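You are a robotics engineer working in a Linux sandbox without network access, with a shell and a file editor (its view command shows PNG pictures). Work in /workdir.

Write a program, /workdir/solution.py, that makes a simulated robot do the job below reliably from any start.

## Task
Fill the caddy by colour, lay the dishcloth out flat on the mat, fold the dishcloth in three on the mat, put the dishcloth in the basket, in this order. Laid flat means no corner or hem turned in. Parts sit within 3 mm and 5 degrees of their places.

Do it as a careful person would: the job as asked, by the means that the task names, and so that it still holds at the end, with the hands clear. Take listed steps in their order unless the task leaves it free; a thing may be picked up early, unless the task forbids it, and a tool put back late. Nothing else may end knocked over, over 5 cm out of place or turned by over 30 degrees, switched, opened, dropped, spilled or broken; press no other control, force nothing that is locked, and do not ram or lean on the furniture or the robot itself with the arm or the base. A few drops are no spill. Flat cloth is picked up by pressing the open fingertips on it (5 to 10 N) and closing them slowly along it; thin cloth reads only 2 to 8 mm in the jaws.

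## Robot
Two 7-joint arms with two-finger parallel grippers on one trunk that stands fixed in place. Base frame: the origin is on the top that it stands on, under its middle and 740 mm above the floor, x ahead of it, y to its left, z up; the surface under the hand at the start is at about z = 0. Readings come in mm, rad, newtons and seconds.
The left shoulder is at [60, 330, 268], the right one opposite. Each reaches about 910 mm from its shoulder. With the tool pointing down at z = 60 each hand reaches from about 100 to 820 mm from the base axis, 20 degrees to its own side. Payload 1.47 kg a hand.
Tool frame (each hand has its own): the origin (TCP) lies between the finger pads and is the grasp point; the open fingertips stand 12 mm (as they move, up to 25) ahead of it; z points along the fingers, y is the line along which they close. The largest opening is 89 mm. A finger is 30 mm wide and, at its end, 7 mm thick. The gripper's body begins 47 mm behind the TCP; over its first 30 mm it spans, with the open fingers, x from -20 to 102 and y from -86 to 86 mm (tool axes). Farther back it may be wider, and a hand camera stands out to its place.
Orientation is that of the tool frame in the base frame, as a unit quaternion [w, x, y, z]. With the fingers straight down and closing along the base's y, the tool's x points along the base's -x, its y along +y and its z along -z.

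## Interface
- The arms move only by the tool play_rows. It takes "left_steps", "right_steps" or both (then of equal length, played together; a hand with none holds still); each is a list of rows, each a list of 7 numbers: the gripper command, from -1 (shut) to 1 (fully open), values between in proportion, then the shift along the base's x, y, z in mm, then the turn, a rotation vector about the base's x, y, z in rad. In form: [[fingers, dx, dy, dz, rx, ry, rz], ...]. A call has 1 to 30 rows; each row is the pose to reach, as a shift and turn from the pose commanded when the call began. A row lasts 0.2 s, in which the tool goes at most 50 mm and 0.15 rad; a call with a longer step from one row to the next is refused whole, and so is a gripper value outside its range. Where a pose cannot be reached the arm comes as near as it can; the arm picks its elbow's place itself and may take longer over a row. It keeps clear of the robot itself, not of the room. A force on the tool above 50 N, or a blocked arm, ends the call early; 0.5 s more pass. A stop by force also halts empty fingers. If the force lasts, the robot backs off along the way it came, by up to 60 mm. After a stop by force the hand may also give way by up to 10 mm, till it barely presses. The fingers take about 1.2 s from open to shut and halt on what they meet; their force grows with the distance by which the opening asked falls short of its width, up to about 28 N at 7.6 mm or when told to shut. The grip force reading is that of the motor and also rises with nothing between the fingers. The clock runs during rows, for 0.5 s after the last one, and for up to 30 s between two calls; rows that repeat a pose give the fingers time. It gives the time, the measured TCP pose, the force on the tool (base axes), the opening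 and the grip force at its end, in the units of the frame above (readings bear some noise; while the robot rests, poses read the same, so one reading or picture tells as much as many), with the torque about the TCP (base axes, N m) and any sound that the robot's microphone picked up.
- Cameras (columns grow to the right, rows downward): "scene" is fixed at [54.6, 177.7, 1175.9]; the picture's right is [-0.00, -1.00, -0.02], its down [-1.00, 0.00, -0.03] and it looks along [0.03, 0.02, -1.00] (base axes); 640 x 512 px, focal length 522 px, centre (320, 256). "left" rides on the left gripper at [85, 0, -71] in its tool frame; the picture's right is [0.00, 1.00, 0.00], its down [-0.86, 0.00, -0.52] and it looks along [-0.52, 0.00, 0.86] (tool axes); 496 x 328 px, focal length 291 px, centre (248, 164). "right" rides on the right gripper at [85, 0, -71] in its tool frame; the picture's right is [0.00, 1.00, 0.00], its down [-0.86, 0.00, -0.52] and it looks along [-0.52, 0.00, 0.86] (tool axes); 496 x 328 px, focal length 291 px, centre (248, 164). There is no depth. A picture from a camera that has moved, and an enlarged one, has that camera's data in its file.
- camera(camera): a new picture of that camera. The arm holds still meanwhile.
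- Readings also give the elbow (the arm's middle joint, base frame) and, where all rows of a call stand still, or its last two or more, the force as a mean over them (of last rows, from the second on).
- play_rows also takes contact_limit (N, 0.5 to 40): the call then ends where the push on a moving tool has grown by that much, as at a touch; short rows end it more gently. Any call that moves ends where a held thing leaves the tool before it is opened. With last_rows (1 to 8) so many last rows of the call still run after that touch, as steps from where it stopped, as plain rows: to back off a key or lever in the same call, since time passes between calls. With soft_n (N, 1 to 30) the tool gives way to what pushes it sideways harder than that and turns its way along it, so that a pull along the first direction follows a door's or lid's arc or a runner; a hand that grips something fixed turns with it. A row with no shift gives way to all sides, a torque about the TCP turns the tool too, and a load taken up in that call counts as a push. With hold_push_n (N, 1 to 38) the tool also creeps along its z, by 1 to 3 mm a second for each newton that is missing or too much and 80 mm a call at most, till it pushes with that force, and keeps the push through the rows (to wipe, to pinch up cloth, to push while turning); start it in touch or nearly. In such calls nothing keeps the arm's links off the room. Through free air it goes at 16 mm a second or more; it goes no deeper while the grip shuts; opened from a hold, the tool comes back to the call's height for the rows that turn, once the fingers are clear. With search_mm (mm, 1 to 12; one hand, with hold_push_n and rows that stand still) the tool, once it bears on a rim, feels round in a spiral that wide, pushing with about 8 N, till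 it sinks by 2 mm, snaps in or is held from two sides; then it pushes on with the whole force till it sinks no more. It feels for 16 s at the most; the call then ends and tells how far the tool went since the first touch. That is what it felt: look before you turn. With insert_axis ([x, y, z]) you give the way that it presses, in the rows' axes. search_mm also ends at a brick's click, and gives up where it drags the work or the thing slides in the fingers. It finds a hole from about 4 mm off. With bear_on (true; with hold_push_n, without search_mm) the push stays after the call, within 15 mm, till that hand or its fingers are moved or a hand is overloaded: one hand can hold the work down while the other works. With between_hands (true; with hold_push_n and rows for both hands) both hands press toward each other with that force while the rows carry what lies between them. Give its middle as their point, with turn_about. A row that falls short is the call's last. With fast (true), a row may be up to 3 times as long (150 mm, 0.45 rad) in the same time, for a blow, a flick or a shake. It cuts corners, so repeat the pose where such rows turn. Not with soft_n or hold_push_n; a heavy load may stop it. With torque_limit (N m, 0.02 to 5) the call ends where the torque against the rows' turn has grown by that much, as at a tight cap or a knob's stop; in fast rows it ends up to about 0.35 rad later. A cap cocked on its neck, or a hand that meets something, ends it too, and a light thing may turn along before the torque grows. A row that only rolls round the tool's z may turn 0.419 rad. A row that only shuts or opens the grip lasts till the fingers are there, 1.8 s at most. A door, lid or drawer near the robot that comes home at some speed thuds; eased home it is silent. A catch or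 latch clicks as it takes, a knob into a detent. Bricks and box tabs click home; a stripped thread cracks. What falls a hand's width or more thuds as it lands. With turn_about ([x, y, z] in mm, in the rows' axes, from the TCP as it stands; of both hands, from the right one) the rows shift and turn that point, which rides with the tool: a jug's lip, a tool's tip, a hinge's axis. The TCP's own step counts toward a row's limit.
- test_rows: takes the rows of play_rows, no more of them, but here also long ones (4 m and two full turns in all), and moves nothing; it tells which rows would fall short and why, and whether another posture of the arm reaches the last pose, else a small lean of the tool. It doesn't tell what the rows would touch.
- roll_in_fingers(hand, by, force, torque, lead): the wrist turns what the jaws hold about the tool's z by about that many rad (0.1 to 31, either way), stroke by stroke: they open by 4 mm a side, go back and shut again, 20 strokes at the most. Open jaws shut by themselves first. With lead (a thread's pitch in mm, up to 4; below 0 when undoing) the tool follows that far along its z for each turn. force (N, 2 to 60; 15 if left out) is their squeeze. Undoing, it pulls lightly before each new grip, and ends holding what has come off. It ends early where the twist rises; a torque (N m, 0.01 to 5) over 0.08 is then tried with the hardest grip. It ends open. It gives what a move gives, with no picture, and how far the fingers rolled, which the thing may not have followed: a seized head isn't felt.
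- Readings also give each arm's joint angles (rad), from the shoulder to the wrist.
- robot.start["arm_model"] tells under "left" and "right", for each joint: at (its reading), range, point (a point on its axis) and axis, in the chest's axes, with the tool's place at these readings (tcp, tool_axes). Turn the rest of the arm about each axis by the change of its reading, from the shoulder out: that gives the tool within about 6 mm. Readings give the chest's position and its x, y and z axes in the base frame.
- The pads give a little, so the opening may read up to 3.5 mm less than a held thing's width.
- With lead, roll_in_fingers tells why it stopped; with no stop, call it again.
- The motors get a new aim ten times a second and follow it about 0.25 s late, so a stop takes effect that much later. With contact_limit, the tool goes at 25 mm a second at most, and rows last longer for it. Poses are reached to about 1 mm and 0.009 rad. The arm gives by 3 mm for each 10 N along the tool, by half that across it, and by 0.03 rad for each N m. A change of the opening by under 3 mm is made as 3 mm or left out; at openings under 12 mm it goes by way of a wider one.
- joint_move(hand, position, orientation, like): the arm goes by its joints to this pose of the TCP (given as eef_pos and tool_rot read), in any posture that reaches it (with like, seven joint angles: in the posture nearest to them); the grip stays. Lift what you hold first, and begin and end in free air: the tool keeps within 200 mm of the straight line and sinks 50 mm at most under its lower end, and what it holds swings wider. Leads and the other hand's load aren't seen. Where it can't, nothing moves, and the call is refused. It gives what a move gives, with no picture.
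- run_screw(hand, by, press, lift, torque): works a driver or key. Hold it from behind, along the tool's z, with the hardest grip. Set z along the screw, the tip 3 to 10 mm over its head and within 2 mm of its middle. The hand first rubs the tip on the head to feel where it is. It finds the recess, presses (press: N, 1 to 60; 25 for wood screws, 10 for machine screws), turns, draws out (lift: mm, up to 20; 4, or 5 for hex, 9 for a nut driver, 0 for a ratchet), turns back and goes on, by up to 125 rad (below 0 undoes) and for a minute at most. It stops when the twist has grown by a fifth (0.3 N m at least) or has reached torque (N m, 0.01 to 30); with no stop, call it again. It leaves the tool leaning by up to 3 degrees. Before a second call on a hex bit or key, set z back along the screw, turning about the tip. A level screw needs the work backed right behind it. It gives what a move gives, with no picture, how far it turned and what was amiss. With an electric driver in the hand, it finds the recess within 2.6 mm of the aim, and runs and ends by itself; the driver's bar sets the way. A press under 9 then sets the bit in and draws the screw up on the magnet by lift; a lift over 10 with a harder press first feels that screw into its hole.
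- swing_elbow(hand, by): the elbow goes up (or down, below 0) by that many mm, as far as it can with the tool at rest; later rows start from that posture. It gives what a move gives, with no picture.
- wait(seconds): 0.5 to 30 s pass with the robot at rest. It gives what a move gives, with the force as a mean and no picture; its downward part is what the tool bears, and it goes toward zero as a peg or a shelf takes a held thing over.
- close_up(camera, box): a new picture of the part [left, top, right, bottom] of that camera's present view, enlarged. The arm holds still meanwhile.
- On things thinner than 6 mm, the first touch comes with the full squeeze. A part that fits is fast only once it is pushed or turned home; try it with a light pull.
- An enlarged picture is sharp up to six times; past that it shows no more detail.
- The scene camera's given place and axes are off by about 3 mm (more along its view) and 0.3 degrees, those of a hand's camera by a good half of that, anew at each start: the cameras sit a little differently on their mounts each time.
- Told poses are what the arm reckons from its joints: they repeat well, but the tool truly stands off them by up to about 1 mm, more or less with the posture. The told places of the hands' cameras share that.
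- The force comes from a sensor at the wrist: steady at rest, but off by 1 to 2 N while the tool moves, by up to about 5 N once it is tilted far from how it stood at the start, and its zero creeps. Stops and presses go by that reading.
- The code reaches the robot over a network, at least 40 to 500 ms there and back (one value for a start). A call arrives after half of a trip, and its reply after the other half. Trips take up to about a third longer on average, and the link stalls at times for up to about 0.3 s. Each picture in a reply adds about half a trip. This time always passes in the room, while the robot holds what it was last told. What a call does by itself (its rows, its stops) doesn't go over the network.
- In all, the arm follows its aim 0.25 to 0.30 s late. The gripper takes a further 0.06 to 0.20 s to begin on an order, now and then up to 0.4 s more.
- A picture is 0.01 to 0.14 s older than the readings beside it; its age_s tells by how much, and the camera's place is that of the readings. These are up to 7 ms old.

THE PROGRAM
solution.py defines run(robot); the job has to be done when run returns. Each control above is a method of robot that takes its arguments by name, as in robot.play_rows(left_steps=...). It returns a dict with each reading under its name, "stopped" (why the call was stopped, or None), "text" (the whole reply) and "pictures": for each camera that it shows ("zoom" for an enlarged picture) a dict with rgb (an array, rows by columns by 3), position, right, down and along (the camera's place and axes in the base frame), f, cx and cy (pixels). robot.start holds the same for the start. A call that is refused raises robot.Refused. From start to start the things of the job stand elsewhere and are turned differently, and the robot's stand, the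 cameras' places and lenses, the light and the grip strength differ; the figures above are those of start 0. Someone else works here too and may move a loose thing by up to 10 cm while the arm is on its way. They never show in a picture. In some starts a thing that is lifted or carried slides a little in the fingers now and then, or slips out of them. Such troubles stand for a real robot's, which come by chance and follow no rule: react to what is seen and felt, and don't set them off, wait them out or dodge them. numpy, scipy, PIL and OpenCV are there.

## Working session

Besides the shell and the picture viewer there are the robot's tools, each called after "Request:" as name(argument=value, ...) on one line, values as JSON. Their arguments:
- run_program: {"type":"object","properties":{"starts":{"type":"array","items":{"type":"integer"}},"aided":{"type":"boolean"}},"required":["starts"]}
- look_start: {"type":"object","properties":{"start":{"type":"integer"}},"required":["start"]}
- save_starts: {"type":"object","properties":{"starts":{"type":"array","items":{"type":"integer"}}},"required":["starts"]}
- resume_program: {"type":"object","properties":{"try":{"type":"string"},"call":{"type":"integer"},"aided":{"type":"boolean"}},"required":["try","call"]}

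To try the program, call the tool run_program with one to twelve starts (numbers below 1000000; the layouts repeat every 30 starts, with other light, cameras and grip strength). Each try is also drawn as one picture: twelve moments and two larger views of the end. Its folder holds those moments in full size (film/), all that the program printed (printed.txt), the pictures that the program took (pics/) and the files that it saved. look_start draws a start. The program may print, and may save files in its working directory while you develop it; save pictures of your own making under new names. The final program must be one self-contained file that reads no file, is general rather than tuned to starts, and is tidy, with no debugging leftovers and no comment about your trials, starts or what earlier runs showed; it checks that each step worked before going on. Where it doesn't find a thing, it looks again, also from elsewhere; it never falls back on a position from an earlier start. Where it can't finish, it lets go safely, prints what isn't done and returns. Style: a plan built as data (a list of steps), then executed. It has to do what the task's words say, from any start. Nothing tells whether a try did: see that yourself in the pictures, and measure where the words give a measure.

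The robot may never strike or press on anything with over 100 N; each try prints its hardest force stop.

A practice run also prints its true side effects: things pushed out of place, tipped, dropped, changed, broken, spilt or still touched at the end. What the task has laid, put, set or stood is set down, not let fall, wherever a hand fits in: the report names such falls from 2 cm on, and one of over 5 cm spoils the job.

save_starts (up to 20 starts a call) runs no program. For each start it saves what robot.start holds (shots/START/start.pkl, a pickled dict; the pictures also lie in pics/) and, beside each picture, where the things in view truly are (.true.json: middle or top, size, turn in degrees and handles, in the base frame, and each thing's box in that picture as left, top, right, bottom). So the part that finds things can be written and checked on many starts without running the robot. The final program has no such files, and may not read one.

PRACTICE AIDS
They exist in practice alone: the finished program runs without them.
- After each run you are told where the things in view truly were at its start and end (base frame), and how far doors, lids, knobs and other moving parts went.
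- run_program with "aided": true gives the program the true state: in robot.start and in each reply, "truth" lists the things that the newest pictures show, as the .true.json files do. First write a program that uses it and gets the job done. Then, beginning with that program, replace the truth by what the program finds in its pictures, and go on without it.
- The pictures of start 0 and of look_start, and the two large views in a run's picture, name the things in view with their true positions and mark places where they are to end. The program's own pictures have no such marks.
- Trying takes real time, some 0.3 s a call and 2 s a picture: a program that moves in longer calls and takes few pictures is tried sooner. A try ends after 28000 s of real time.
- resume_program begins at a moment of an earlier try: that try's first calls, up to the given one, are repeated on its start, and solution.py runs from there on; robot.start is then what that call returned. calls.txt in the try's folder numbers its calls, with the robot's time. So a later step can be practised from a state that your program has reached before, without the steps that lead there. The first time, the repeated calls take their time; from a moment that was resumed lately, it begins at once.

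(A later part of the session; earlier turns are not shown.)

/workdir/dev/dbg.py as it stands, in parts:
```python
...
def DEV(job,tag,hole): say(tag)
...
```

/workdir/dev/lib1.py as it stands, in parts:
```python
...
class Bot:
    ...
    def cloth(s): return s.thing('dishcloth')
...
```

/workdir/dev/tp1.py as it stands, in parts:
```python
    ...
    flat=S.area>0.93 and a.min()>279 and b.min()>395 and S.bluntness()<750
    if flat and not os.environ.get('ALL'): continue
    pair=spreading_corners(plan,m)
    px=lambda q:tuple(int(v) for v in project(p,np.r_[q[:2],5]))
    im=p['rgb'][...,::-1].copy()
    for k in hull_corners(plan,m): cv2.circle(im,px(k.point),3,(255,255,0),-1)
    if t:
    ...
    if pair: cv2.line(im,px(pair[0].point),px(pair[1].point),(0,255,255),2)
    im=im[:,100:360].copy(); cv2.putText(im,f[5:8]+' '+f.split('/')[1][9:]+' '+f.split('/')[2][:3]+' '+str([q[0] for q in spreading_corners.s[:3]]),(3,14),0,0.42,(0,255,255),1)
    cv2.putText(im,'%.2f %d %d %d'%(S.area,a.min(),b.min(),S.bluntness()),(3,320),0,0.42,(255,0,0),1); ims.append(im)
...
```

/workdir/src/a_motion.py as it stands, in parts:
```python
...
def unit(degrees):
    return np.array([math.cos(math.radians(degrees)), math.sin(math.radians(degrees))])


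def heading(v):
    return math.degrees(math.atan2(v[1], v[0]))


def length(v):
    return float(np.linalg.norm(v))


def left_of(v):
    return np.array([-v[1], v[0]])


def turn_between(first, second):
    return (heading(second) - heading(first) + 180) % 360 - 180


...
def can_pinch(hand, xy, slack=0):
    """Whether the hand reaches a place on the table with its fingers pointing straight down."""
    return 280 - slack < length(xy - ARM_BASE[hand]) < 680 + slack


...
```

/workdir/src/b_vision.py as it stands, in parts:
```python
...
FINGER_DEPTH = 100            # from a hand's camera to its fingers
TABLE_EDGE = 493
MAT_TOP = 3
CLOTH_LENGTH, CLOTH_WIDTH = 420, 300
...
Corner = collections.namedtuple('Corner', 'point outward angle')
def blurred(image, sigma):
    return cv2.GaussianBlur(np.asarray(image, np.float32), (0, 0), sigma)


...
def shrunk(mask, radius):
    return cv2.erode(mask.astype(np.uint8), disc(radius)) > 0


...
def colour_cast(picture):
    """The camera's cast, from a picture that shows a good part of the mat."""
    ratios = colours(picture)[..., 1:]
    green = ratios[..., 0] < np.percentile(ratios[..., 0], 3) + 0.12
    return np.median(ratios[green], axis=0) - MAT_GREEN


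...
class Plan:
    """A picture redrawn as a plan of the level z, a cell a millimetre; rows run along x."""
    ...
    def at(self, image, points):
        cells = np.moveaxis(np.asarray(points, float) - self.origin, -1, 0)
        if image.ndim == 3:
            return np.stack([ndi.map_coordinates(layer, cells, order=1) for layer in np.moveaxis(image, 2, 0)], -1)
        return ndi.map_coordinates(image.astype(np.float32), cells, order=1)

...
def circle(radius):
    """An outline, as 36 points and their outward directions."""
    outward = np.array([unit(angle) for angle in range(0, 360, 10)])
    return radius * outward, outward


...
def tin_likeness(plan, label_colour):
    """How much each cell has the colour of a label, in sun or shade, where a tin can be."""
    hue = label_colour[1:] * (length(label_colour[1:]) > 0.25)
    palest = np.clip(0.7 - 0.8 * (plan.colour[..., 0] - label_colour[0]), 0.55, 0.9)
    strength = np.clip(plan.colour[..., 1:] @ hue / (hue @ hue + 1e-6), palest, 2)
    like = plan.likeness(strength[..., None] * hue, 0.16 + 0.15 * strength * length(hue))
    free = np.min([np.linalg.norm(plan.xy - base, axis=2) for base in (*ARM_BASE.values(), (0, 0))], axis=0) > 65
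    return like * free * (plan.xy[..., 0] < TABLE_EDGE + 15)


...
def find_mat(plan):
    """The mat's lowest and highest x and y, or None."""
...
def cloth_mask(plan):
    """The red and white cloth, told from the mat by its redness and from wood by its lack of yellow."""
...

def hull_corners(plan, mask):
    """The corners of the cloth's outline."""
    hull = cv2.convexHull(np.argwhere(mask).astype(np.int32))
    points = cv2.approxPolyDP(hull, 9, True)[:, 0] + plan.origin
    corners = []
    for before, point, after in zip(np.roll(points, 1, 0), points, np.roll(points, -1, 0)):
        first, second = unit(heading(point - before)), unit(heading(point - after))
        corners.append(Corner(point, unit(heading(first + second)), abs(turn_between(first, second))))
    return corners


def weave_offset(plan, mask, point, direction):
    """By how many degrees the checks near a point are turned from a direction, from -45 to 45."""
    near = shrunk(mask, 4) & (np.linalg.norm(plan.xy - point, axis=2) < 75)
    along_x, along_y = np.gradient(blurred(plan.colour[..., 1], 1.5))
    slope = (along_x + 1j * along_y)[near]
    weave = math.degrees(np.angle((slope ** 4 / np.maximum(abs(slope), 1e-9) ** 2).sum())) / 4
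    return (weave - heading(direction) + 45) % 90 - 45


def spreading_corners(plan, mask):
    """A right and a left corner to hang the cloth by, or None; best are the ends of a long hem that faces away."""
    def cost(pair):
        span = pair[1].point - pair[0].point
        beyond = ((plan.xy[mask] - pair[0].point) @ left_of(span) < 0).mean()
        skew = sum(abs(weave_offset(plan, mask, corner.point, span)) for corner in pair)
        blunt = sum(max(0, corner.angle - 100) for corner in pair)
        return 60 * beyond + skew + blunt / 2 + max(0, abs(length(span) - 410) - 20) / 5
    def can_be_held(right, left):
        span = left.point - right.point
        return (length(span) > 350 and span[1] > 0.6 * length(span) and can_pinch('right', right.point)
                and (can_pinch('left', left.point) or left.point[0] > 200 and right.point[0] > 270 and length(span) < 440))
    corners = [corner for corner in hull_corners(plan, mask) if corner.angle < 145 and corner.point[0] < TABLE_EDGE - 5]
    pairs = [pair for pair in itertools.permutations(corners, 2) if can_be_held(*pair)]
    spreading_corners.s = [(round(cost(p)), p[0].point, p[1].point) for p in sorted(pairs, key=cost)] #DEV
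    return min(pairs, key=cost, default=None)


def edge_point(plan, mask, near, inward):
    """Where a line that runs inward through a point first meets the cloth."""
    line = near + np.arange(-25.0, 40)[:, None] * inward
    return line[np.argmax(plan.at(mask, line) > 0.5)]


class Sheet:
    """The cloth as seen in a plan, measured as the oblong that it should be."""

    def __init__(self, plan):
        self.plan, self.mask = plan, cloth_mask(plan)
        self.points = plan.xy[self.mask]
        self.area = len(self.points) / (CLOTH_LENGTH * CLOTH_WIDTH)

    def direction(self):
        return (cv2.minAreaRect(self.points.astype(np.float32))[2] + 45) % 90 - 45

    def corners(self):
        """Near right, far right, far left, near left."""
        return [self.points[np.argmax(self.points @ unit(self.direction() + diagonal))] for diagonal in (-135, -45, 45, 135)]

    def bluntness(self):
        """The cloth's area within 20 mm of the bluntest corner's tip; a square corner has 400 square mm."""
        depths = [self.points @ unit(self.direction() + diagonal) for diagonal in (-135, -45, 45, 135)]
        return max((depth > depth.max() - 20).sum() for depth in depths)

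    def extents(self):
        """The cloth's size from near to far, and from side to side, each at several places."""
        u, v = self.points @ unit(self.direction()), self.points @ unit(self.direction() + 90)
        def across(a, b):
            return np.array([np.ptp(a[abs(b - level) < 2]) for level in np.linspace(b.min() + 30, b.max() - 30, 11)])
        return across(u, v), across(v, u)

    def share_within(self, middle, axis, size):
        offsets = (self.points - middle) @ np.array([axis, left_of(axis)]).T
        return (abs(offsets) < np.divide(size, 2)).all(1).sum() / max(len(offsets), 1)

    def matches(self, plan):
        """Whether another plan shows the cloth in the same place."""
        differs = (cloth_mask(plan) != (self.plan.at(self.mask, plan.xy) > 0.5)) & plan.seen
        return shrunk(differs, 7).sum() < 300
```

View /workdir/dev/t.png

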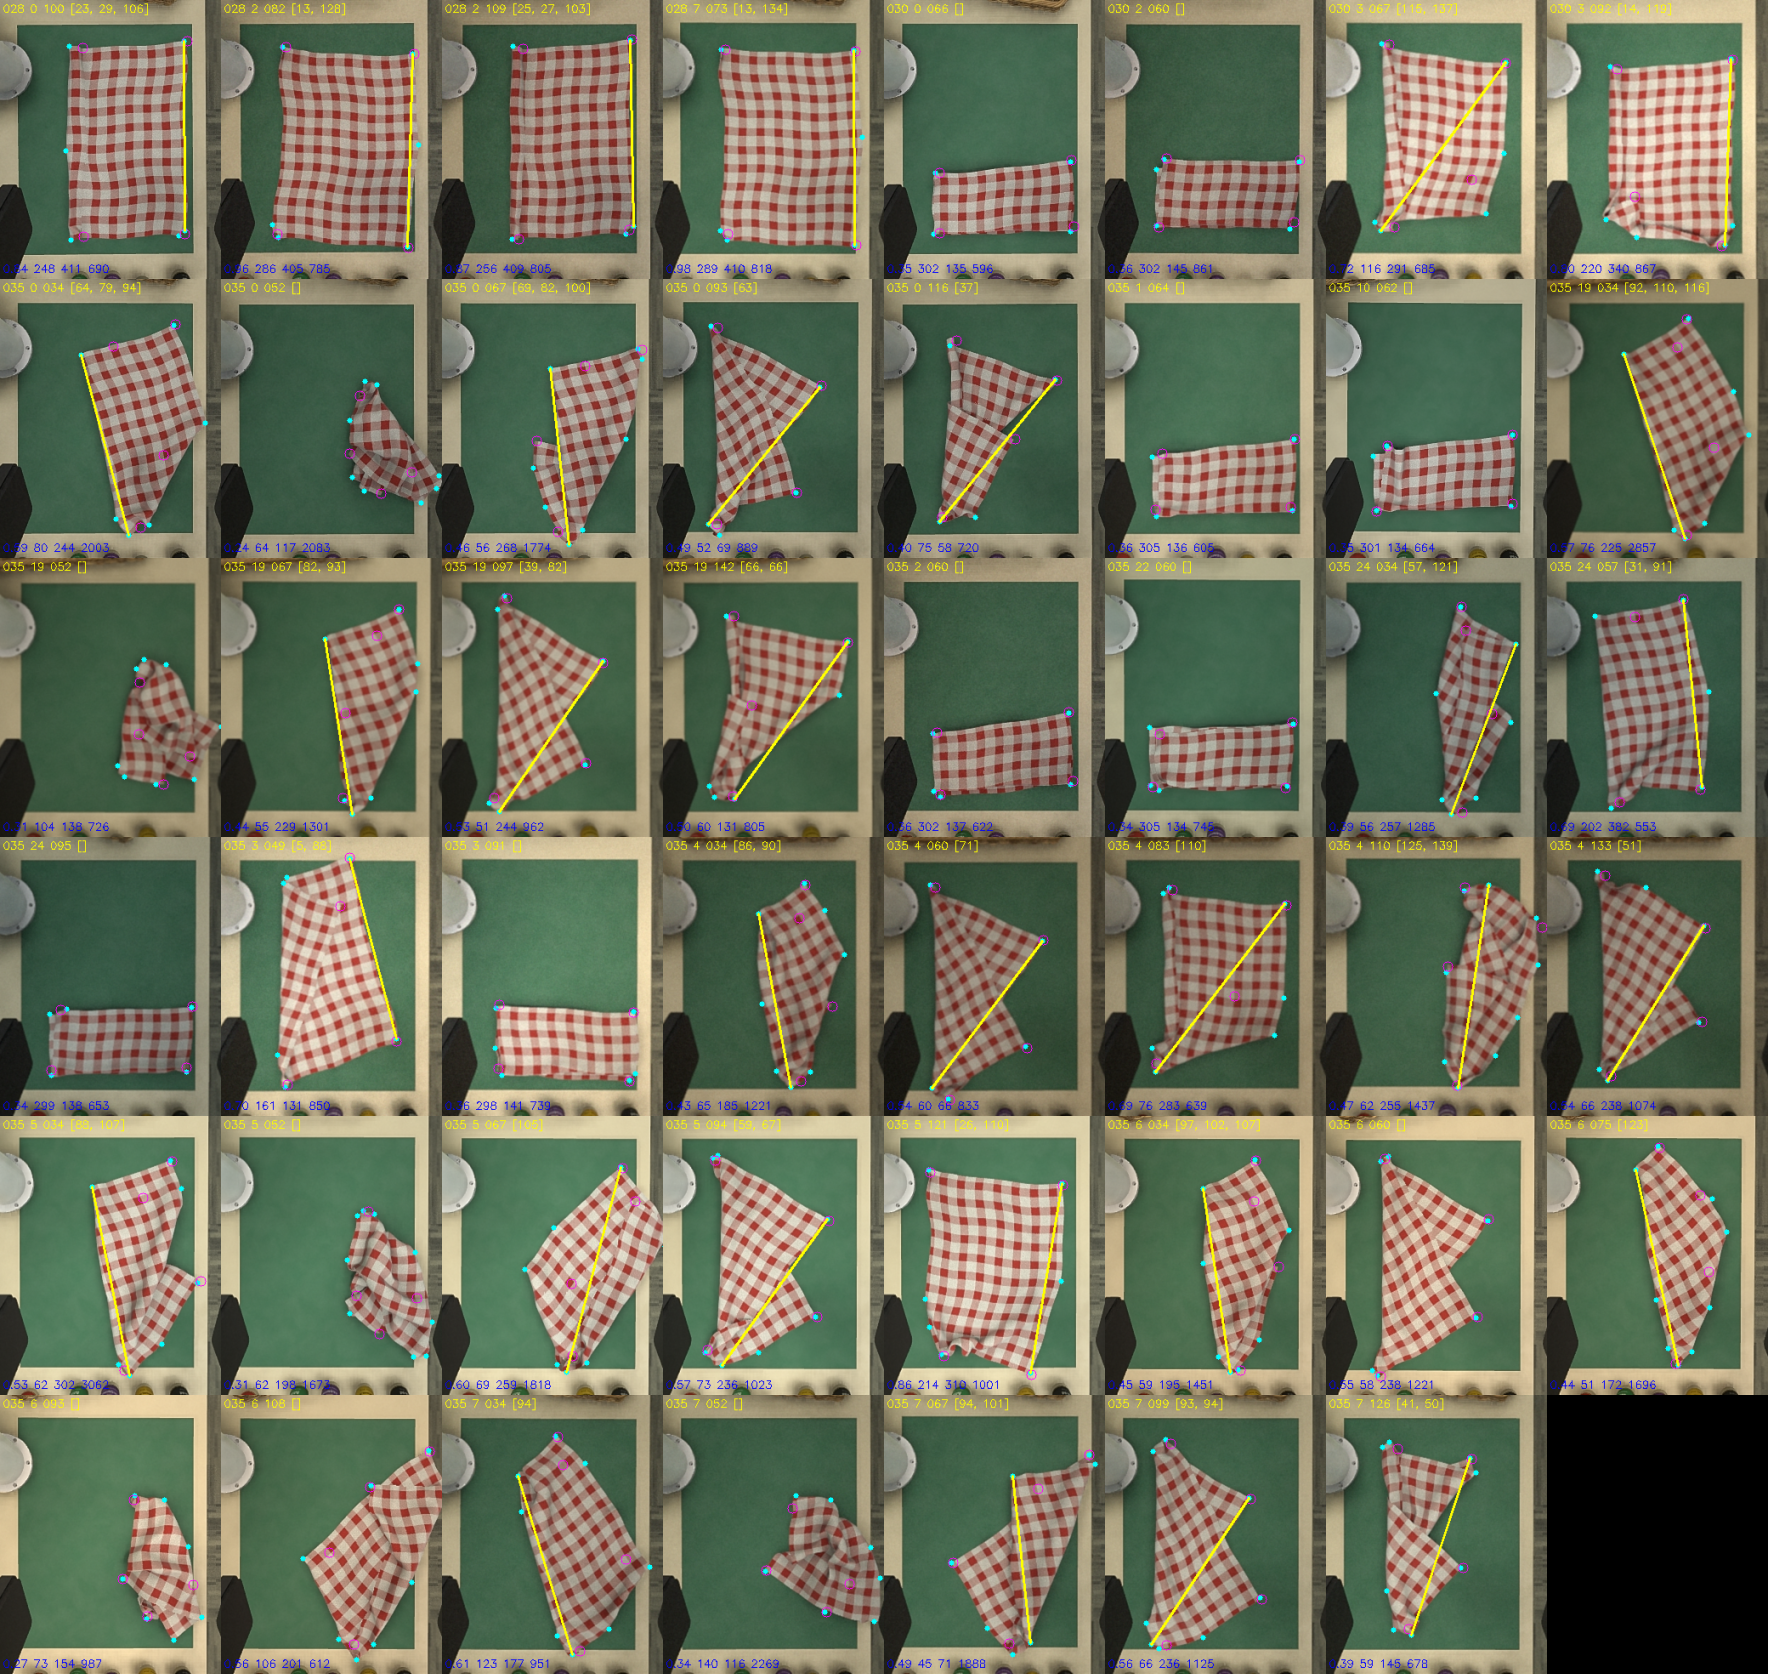

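```bash
cd /workdir; grep -h "move left" runs/035_start10/log.txt | cut -c1-175 | sed -e 's/F \[[^]]*\]//' ; cat dev/kin.py | head -40
```

```text
  1   4.7 move left [ 379.9  559.6  220.3 -140.2    0.     0. ]  gap 88.8 q -0.53 -0.27 -0.08 2.27 -0.02 1.14 0.09
  5  17.6 move left [252.7 590.6 394.1   0.4 -31.1  -0.2]  gap 88.8 q -0.78 -0.13 0.13 1.66 -0.34 2.03 2.40
  7  20.4 move left [301.7 561.8 149.6  11.8  -0.    0.3]  gap 46.0 q -0.83 -0.40 0.07 2.59 0.03 0.94 2.56
  9  22.0 move left [311.  565.   66.3  11.8   0.1  -0.2]  gap 46.0 q -0.83 -0.17 0.08 2.67 0.03 0.64 2.57
 10  24.7 move left [310.9 564.9  18.8  12.3   0.1  -0.2]  gap 46.0 q -0.83 -0.02 0.08 2.70 0.01 0.46 2.59
 13  35.9 move left [311.3 564.8  25.3  11.9  -0.1   0.2]  gap 2.4 q -0.82 -0.05 0.07 2.70 -0.00 0.49 2.60
 14  42.1 move left [192.6 -57.1   9.  -79.6  -0.    0.3]  gap 2.4 q 0.98 0.19 0.25 2.47 -0.10 0.50 3.07
 16  45.8 move left [191.5 -56.8  88.2 -79.6   0.2  -0.3]  gap 29.6 q 0.96 -0.03 0.29 2.44 0.01 0.73 2.99
 17  49.8 move left [ 380.1  559.5  219.5 -140.     0.     0.3]  gap 29.6 q 0.62 -0.60 -1.04 2.24 -0.54 1.28 0.54
 28  75.7 move left [ 283.9  274.5  150.4 -234.9  -18.2    4.8]  gap 45.6 q 1.20 -0.72 -0.86 2.58 -0.42 1.44 -0.26
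 30  77.2 move left [ 316.6  232.8  149.8 -234.5   -9.2    3.2]  gap 45.6 q 1.26 -0.68 -0.81 2.59 -0.45 1.27 -0.16
 32  78.8 move left [ 374.   267.   149.8 -234.5   -0.7    0.2]  gap 45.6 q 1.18 -0.72 -0.90 2.59 -0.60 1.14 -0.25
 34  80.5 move left [ 372.4  274.1   61.4 -238.7    0.1    0.1]  gap 45.6 q 1.26 -0.55 -1.16 2.72 -0.72 0.80 -0.31
 35  83.2 move left [ 374.   273.2   14.4 -238.7    0.1    0.1]  gap 45.6 q 1.49 -0.35 -1.44 2.75 -0.71 0.56 -0.34
 38  90.4 move left [ 374.   272.2   22.6 -238.6    0.1   -0.2]  gap 2.4 q 1.42 -0.38 -1.36 2.75 -0.70 0.59 -0.34
 39  91.8 move left [ 373.4  272.4   82.6 -238.6    0.    -0.2]  gap 2.4 q 1.20 -0.59 -1.07 2.70 -0.68 0.88 -0.33
 40  94.5 move left [ 445.9  344.6  330.1 -269.8   -0.2   -0. ]  gap 2.4 q 1.35 -0.71 -0.94 1.95 -0.56 1.65 -1.07
 42 103.2 move left [ 192.6  353.5   24.1 -270.2  -25.    -4.4]  gap 2.4 q 0.87 -0.83 -1.26 2.93 -0.77 1.25 -1.12
 44 106.9 move left [ 193.1  353.   104.  -270.1  -32.7   -5.9]  gap 59.6 q 0.91 -0.90 -1.08 2.75 -0.51 1.58 -1.13
 45 111.6 move left [ 379.6  560.7  220.1 -139.8   -0.1   -0.4]  gap 59.6 q 0.41 -0.45 -0.91 2.24 -0.37 1.21 0.39
 49 121.6 move left [ 415.3  245.   149.7 -177.     0.3    0.1]  gap 53.6 q 0.82 -0.34 -0.56 2.50 -0.23 0.94 0.47
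 51 123.5 move left [ 414.8  247.2   61.1 -176.8   -0.2   -0. ]  gap 53.6 q 0.85 -0.12 -0.63 2.61 -0.11 0.64 0.37
 52 126.2 move left [ 414.4  245.8   14.1 -176.9   -0.2   -0. ]  gap 53.6 q 0.86 0.06 -0.61 2.63 0.08 0.47 0.23
 55 138.1 move left [ 414.7  245.8   18.  -176.7   -0.     0.1]  gap 2.4 q 0.85 0.04 -0.61 2.63 0.05 0.47 0.26
 56 143.7 move left [ 428.1    7.5   14.4 -176.7    0.2   -0.2]  gap 2.4 q 1.06 0.39 -0.34 2.17 0.22 0.61 0.62
 58 147.5 move left [ 427.7    7.8   94.2 -176.7    0.2   -0.2]  gap 29.6 q 1.09 0.21 -0.38 2.13 0.11 0.81 0.69
 60 153.6 move left [ 380.2  559.3  220.6 -140.    -0.3    0. ]  gap 29.6 q 0.50 -0.50 -0.97 2.24 -0.44 1.24 0.45
 64 165.9 move left [253.3 590.  394.2  -0.2 -31.    0.3]  gap 88.8 q 0.02 -0.16 -0.58 1.66 -0.41 2.07 2.49
 66 171.1 move left [399.5 300.6 250.3 -90.2  -0.3  -0.2]  gap 88.8 q 0.53 -0.50 -0.37 2.34 -0.18 1.28 1.83
 67 172.8 move left [433.1 126.8 149.7 -84.2  -0.2  -0. ]  gap 45.6 q 0.68 -0.08 -0.18 2.29 -0.02 0.93 2.19
 69 174.6 move left [438.6 130.7  63.3 -84.   -2.8  -0.1]  gap 45.6 q 0.66 0.12 -0.18 2.34 0.07 0.73 2.10
 70 177.4 move left [438.5 129.   17.7 -84.   -2.7  -0.6]  gap 45.6 q 0.64 0.23 -0.16 2.36 0.12 0.60 2.06
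 73 184.6 move left [437.2 128.9  19.4 -84.2  -3.   -0.7]  gap 2.4 q 0.64 0.22 -0.16 2.36 0.12 0.61 2.05
 74 189.0 move left [333.1  79.3 399.6 -90.    0.3   0.5]  gap 2.4 q 0.75 -0.31 -0.00 1.78 -0.01 1.67 2.32
 76 194.3 move left [330.1 548.6 400.8 -99.8  -0.2  -0.1]  gap 2.4 q 0.61 -0.68 -0.77 1.81 -0.47 1.83 1.23
 79 204.5 move left [ 203.4  526.   181.9 -121.6  -16.3   -9.8]  gap 2.4 q 0.46 -1.03 -1.00 2.45 -0.67 1.77 0.92
 80 208.8 move left [252.7 590.3 394.   -0.1 -30.9  -0.1]  gap 88.4 q 0.17 -0.18 -0.71 1.65 -0.42 2.08 2.52
import pickle,numpy as np
from scipy.spatial.transform import Rotation as Rot
from scipy.optimize import least_squares
S=pickle.load(open('/workdir/shots/0/start.pkl','rb')); M=S['arm_model']; CH=np.array([0,0,268.])
def fk(h,q,allp=False):
    m=M[h]; R=np.eye(3); t=np.zeros(3); pts=[]
    for i in range(7):
        p=np.array(m['point'][i]); a=np.array(m['axis'][i])
        pts.append(R@p+t+CH)
        Ri=Rot.from_rotvec(a*(q[i]-m['at'][i])).as_matrix()
        t=R@(p-Ri@p)+t; R=R@Ri
    P=R@np.array(m['tcp'])+t+CH; A=R@np.array(m['tool_axes']).T
    return (P,A,pts) if allp else (P,A)
if __name__=='__main__':
    np.set_printoptions(precision=1,suppress=True)
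    for h in M:
        print(h,fk(h,np.zeros(7),True))
    print(fk('left',[-1.054,0.171,0.496,2.513,-0.18,0.485,2.562],True))
    for q4 in (0,1,2,2.5,2.8,3.0,3.15):
        P,A,p=fk('left',[0,0,0,q4,0,0,0],True); print(q4,p[4],np.linalg.norm(p[4]-p[0]),P)
```

```bash
cd /workdir; cat > dev/te1.py <<'E'
import pickle,glob,sys
exec(open('src/a_motion.py').read()); exec(open('src/b_vision.py').read())
np.set_printoptions(precision=1,suppress=True,linewidth=220)
for d in sorted(glob.glob('runs/035_start*')):
    f=sorted(glob.glob(d+'/*survey_mat_r.pkl'))[0]
    p,t=pickle.load(open(f,'rb')); c=colour_cast(p)
    plan=Plan(p,c,(300,180),(280,380),5); m=find_mat(plan)
    plan=Plan(p,c,(300,180),(280,380),0)
    out=[]
    for y in (-30,50,200,350):
        xs=np.arange(m[1][0]+4,560); b=np.mean([plan.at(plan.colour[...,0],np.c_[xs,np.full(len(xs),yy)]) for yy in range(y-20,y+21,4)],0)
        out.append(xs[np.argmin(np.gradient(b))])
    tm=[(x['name'],x.get('centre'),x.get('yaw'),x.get('size')) for x in t if 'mat' in x['name']]
    print(d[9:],m.ravel(),np.array(out),tm)
E
python3 dev/te1.py
```

```text
start0 [ 90. -67. 463. 425.] [497. 497. 496. 495.] [('mat', None, 90.0, [500.0, 380.0])]
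start1 [ 92. -67. 466. 426.] [499. 499. 500. 499.] [('mat', None, 90.0, [500.0, 380.0])]
start10 [ 95. -64. 466. 426.] [499. 499. 499. 499.] [('mat', None, 90.0, [500.0, 380.0])]
start19 [ 97. -64. 466. 425.] [502. 501. 502. 501.] [('mat', None, 90.0, [500.0, 380.0])]
start2 [ 93. -65. 464. 424.] [498. 497. 497. 496.] [('mat', None, 90.0, [500.0, 380.0])]
start22 [ 92. -64. 466. 429.] [499. 498. 499. 500.] [('mat', None, 90.0, [500.0, 380.0])]
start24 [ 94. -67. 465. 424.] [500. 500. 500. 500.] [('mat', None, 90.0, [500.0, 380.0])]
start3 [ 96. -65. 468. 426.] [504. 503. 503. 503.] [('mat', None, 90.0, [500.0, 380.0])]
start4 [ 96. -60. 463. 427.] [498. 498. 498. 498.] [('mat', None, 90.0, [500.0, 380.0])]
start5 [ 90. -63. 463. 428.] [496. 496. 496. 496.] [('mat', None, 90.0, [500.0, 380.0])]
start6 [ 92. -66. 465. 426.] [498. 498. 498. 498.] [('mat', None, 90.0, [500.0, 380.0])]
start7 [ 89. -66. 464. 428.] [497. 497. 497. 497.] [('mat', None, 90.0, [500.0, 380.0])]
```

```bash
cd /workdir; cp -r src dev/src_035; python3 - <<'E'
import re
s=open('src/b_vision.py').read()
a=s.index('def hull_corners'); b=s.index('def weave_offset')
s=s[:a]+s[b:]
a=s.index('def spreading_corners'); b=s.index('def edge_point')
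s=s[:a]+s[b:]
a=s.index('def weave_offset')
s=s[:a]+'''class Sheet:
    """The cloth as seen in a plan."""

    def __init__(self, plan):
        self.plan, self.mask = plan, cloth_mask(plan)
        self.points = plan.xy[self.mask]
        self.on_table = self.points[self.points[:, 0] < TABLE_EDGE - 20]
        self.area = len(self.points) / (CLOTH_LENGTH * CLOTH_WIDTH)

    def tips(self):
        """The corners of the outline, as far as it lies on the table."""
        if not len(self.on_table):
            return []
        points = cv2.approxPolyDP(cv2.convexHull(self.on_table.astype(np.int32)), 9, True)[:, 0].astype(float)
        tips = []
        for before, point, after in zip(np.roll(points, 1, 0), points, np.roll(points, -1, 0)):
            first, second = unit(heading(point - before)), unit(heading(point - after))
            tips.append(Corner(point, unit(heading(first + second)), abs(turn_between(first, second))))
        return tips

    def weave_offset(self, point, direction):
        """By how many degrees the checks near a point are turned from a direction, from -45 to 45."""
        near = shrunk(self.mask, 4) & (np.linalg.norm(self.plan.xy - point, axis=2) < 75)
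        along_x, along_y = np.gradient(blurred(self.plan.colour[..., 1], 1.5))
        slope = (along_x + 1j * along_y)[near]
        weave = math.degrees(np.angle((slope ** 4 / np.maximum(abs(slope), 1e-9) ** 2).sum())) / 4
        return (weave - heading(direction) + 45) % 90 - 45

    def edge_point(self, near, inward):
        """Where a line that runs inward through a point first meets the cloth."""
        line = near + np.arange(-25.0, 40)[:, None] * inward
        return line[np.argmax(self.plan.at(self.mask, line) > 0.5)]

    def spreading_corners(self):
        """A right and a left corner to hang the cloth by, or None; best are the ends of a long hem that faces away."""
        def cost(pair):
            span = pair[1].point - pair[0].point
            beyond = ((self.points - pair[0].point) @ left_of(span) < -15).mean()
            least, most = sorted(abs(self.weave_offset(corner.point, span)) for corner in pair)
            blunt = sum(max(0, corner.angle - 110) for corner in pair)
            return 60 * beyond + least + 0.3 * most + blunt + max((400 - length(span)) / 10, 0, (length(span) - 440) / 4)
        def can_be_held(right, left):
            span = left.point - right.point
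            return (length(span) > 190 and -10 < heading(span) < 145 and can_pinch('right', right.point)
                    and (can_pinch('left', left.point) or right.point[0] > 250 and heading(span) > 80))
        pairs = [pair for pair in itertools.permutations([tip for tip in self.tips() if tip.angle < 145], 2) if can_be_held(*pair)]
        self.costs = [(round(cost(p)), p[0].point, p[1].point) for p in sorted(pairs, key=cost)] #DEV
        return min(pairs, key=cost, default=None)
'''+s[s.index('\n    def direction(self)'):]
s=s.replace('TABLE_EDGE = 493','TABLE_EDGE = 500').replace('TABLE_EDGE + 15','TABLE_EDGE + 8')
open('src/b_vision.py','w').write(s)
t=open('dev/tp1.py').read()
t=t.replace('pair=spreading_corners(plan,m)','pair=S.spreading_corners()').replace('hull_corners(plan,m)','S.tips()').replace('spreading_corners.s','S.costs')
t=t.replace("if flat and not","if (flat or abs(S.area-0.355)<0.025 and a.min()>280) and not")
open('dev/tp1.py','w').write(t)
E
F=""; for d in runs/028_start* runs/029_start* runs/030_start* runs/035_start*; do f=$(ls $d/*survey_mat_r.pkl 2>/dev/null| sed -n '2,$p'); F="$F $f"; done; COLS=9 python3 dev/tp1.py $F
```

```text
55
```

View /workdir/dev/t.png

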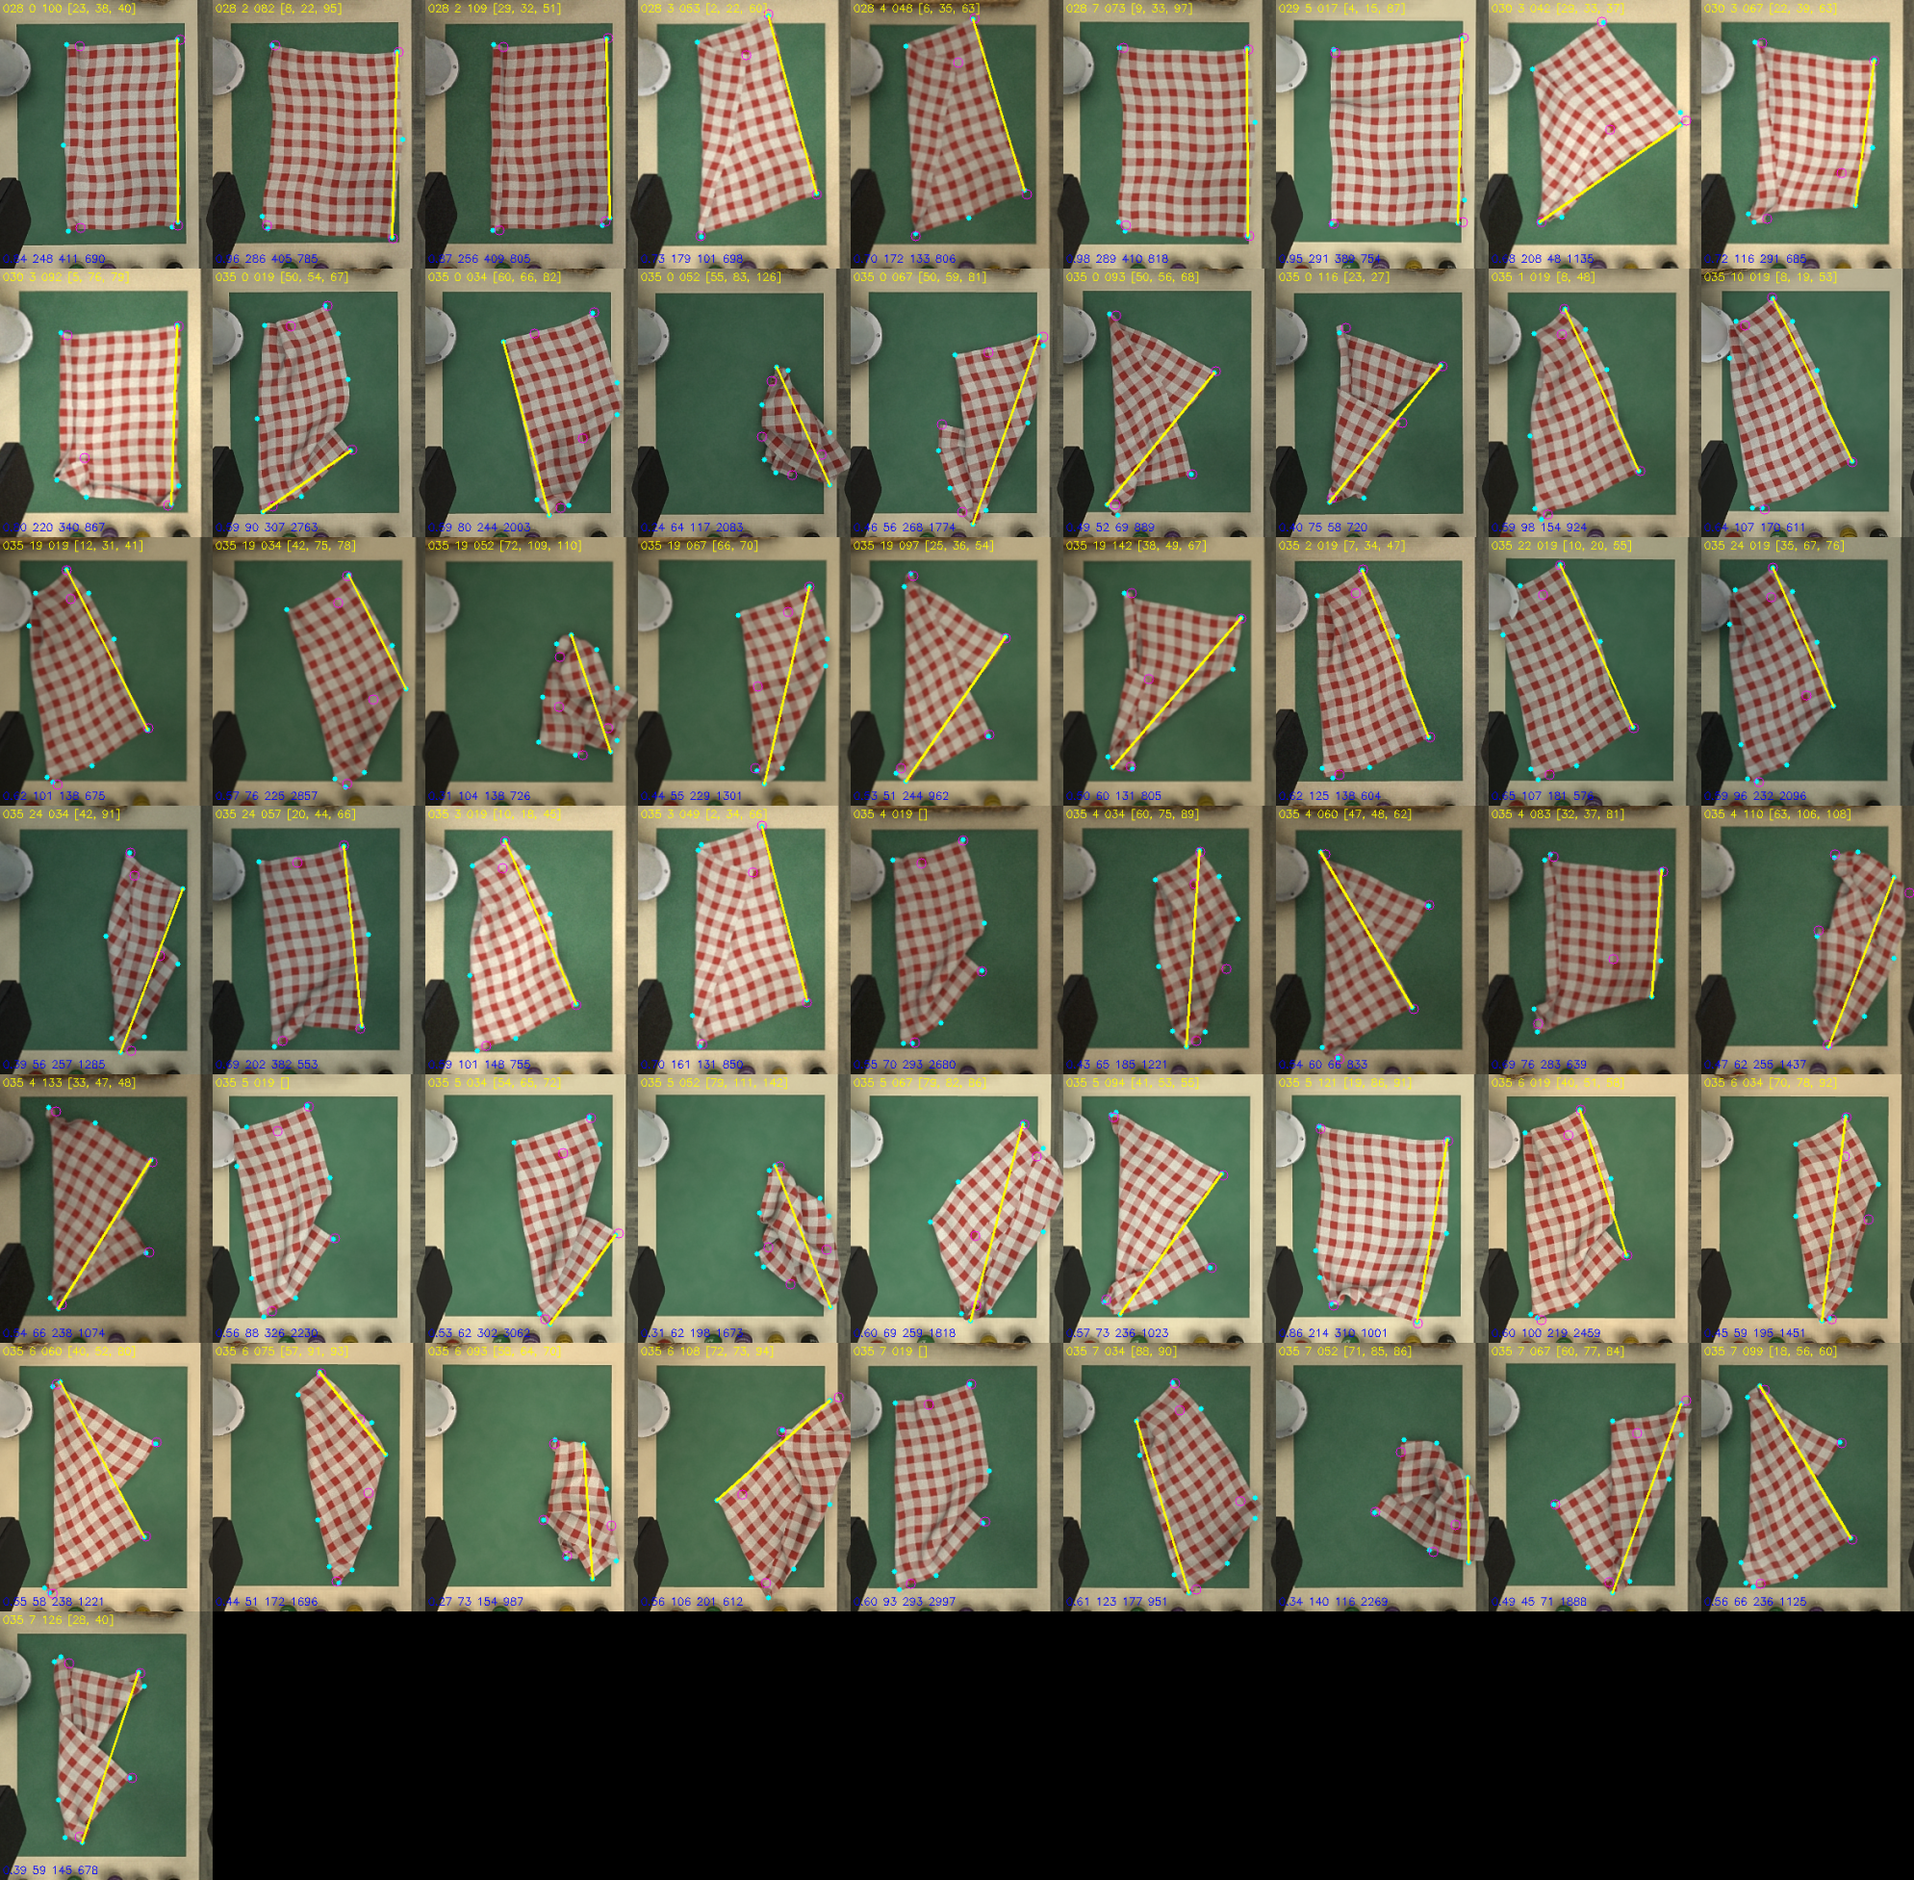

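```bash
cd /workdir; python3 - <<'E'
s=open('src/b_vision.py').read()
a=s.index('    def tips(self)'); b=s.index('    def weave_offset')
s=s[:a]+'''    def tips(self):
        """The corners of the outline, as far as it lies on the table; each is judged by the cloth within 45 mm."""
        if not len(self.on_table):
            return []
        tips = []
        for point in cv2.approxPolyDP(cv2.convexHull(self.on_table.astype(np.int32)), 7, True)[:, 0].astype(float):
            near = self.points[np.linalg.norm(self.points - point, axis=1) < 45]
            tips.append(Corner(point, unit(heading(point - near.mean(0))), 360 * len(near) / (math.pi * 45 ** 2)))
        return tips

'''+s[b:]
s=s.replace('''            return 60 * beyond + least + 0.3 * most + blunt + max((400 - length(span)) / 10, 0, (length(span) - 440) / 4)
''','''            size = max((400 - length(span)) / 10, 0, (length(span) - 440) / 4)
            return 60 * beyond + least + 0.3 * most + blunt + size + abs(heading(span) - 90) / 4
''')
open('src/b_vision.py','w').write(s)
t=open('dev/tp1.py').read()
t=t.replace("cv2.circle(im,px(k.point),3,(255,255,0),-1)","cv2.circle(im,px(k.point),3,(255,255,0),-1); cv2.putText(im,'%d'%k.angle,px(k.point+12*k.outward),0,0.35,(255,255,255),1)")
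open('dev/tp1.py','w').write(t)
E
F=""; for d in runs/030_start3 runs/035_start{0,1,10,19,24,3,4,5,6,7}; do f=$(ls $d/*survey_mat_r.pkl 2>/dev/null| sed -n '2,$p' | grep -v "_052\|/052\|/067"); F="$F $f"; done; COLS=8 python3 dev/tp1.py $F
```

```text
37
```

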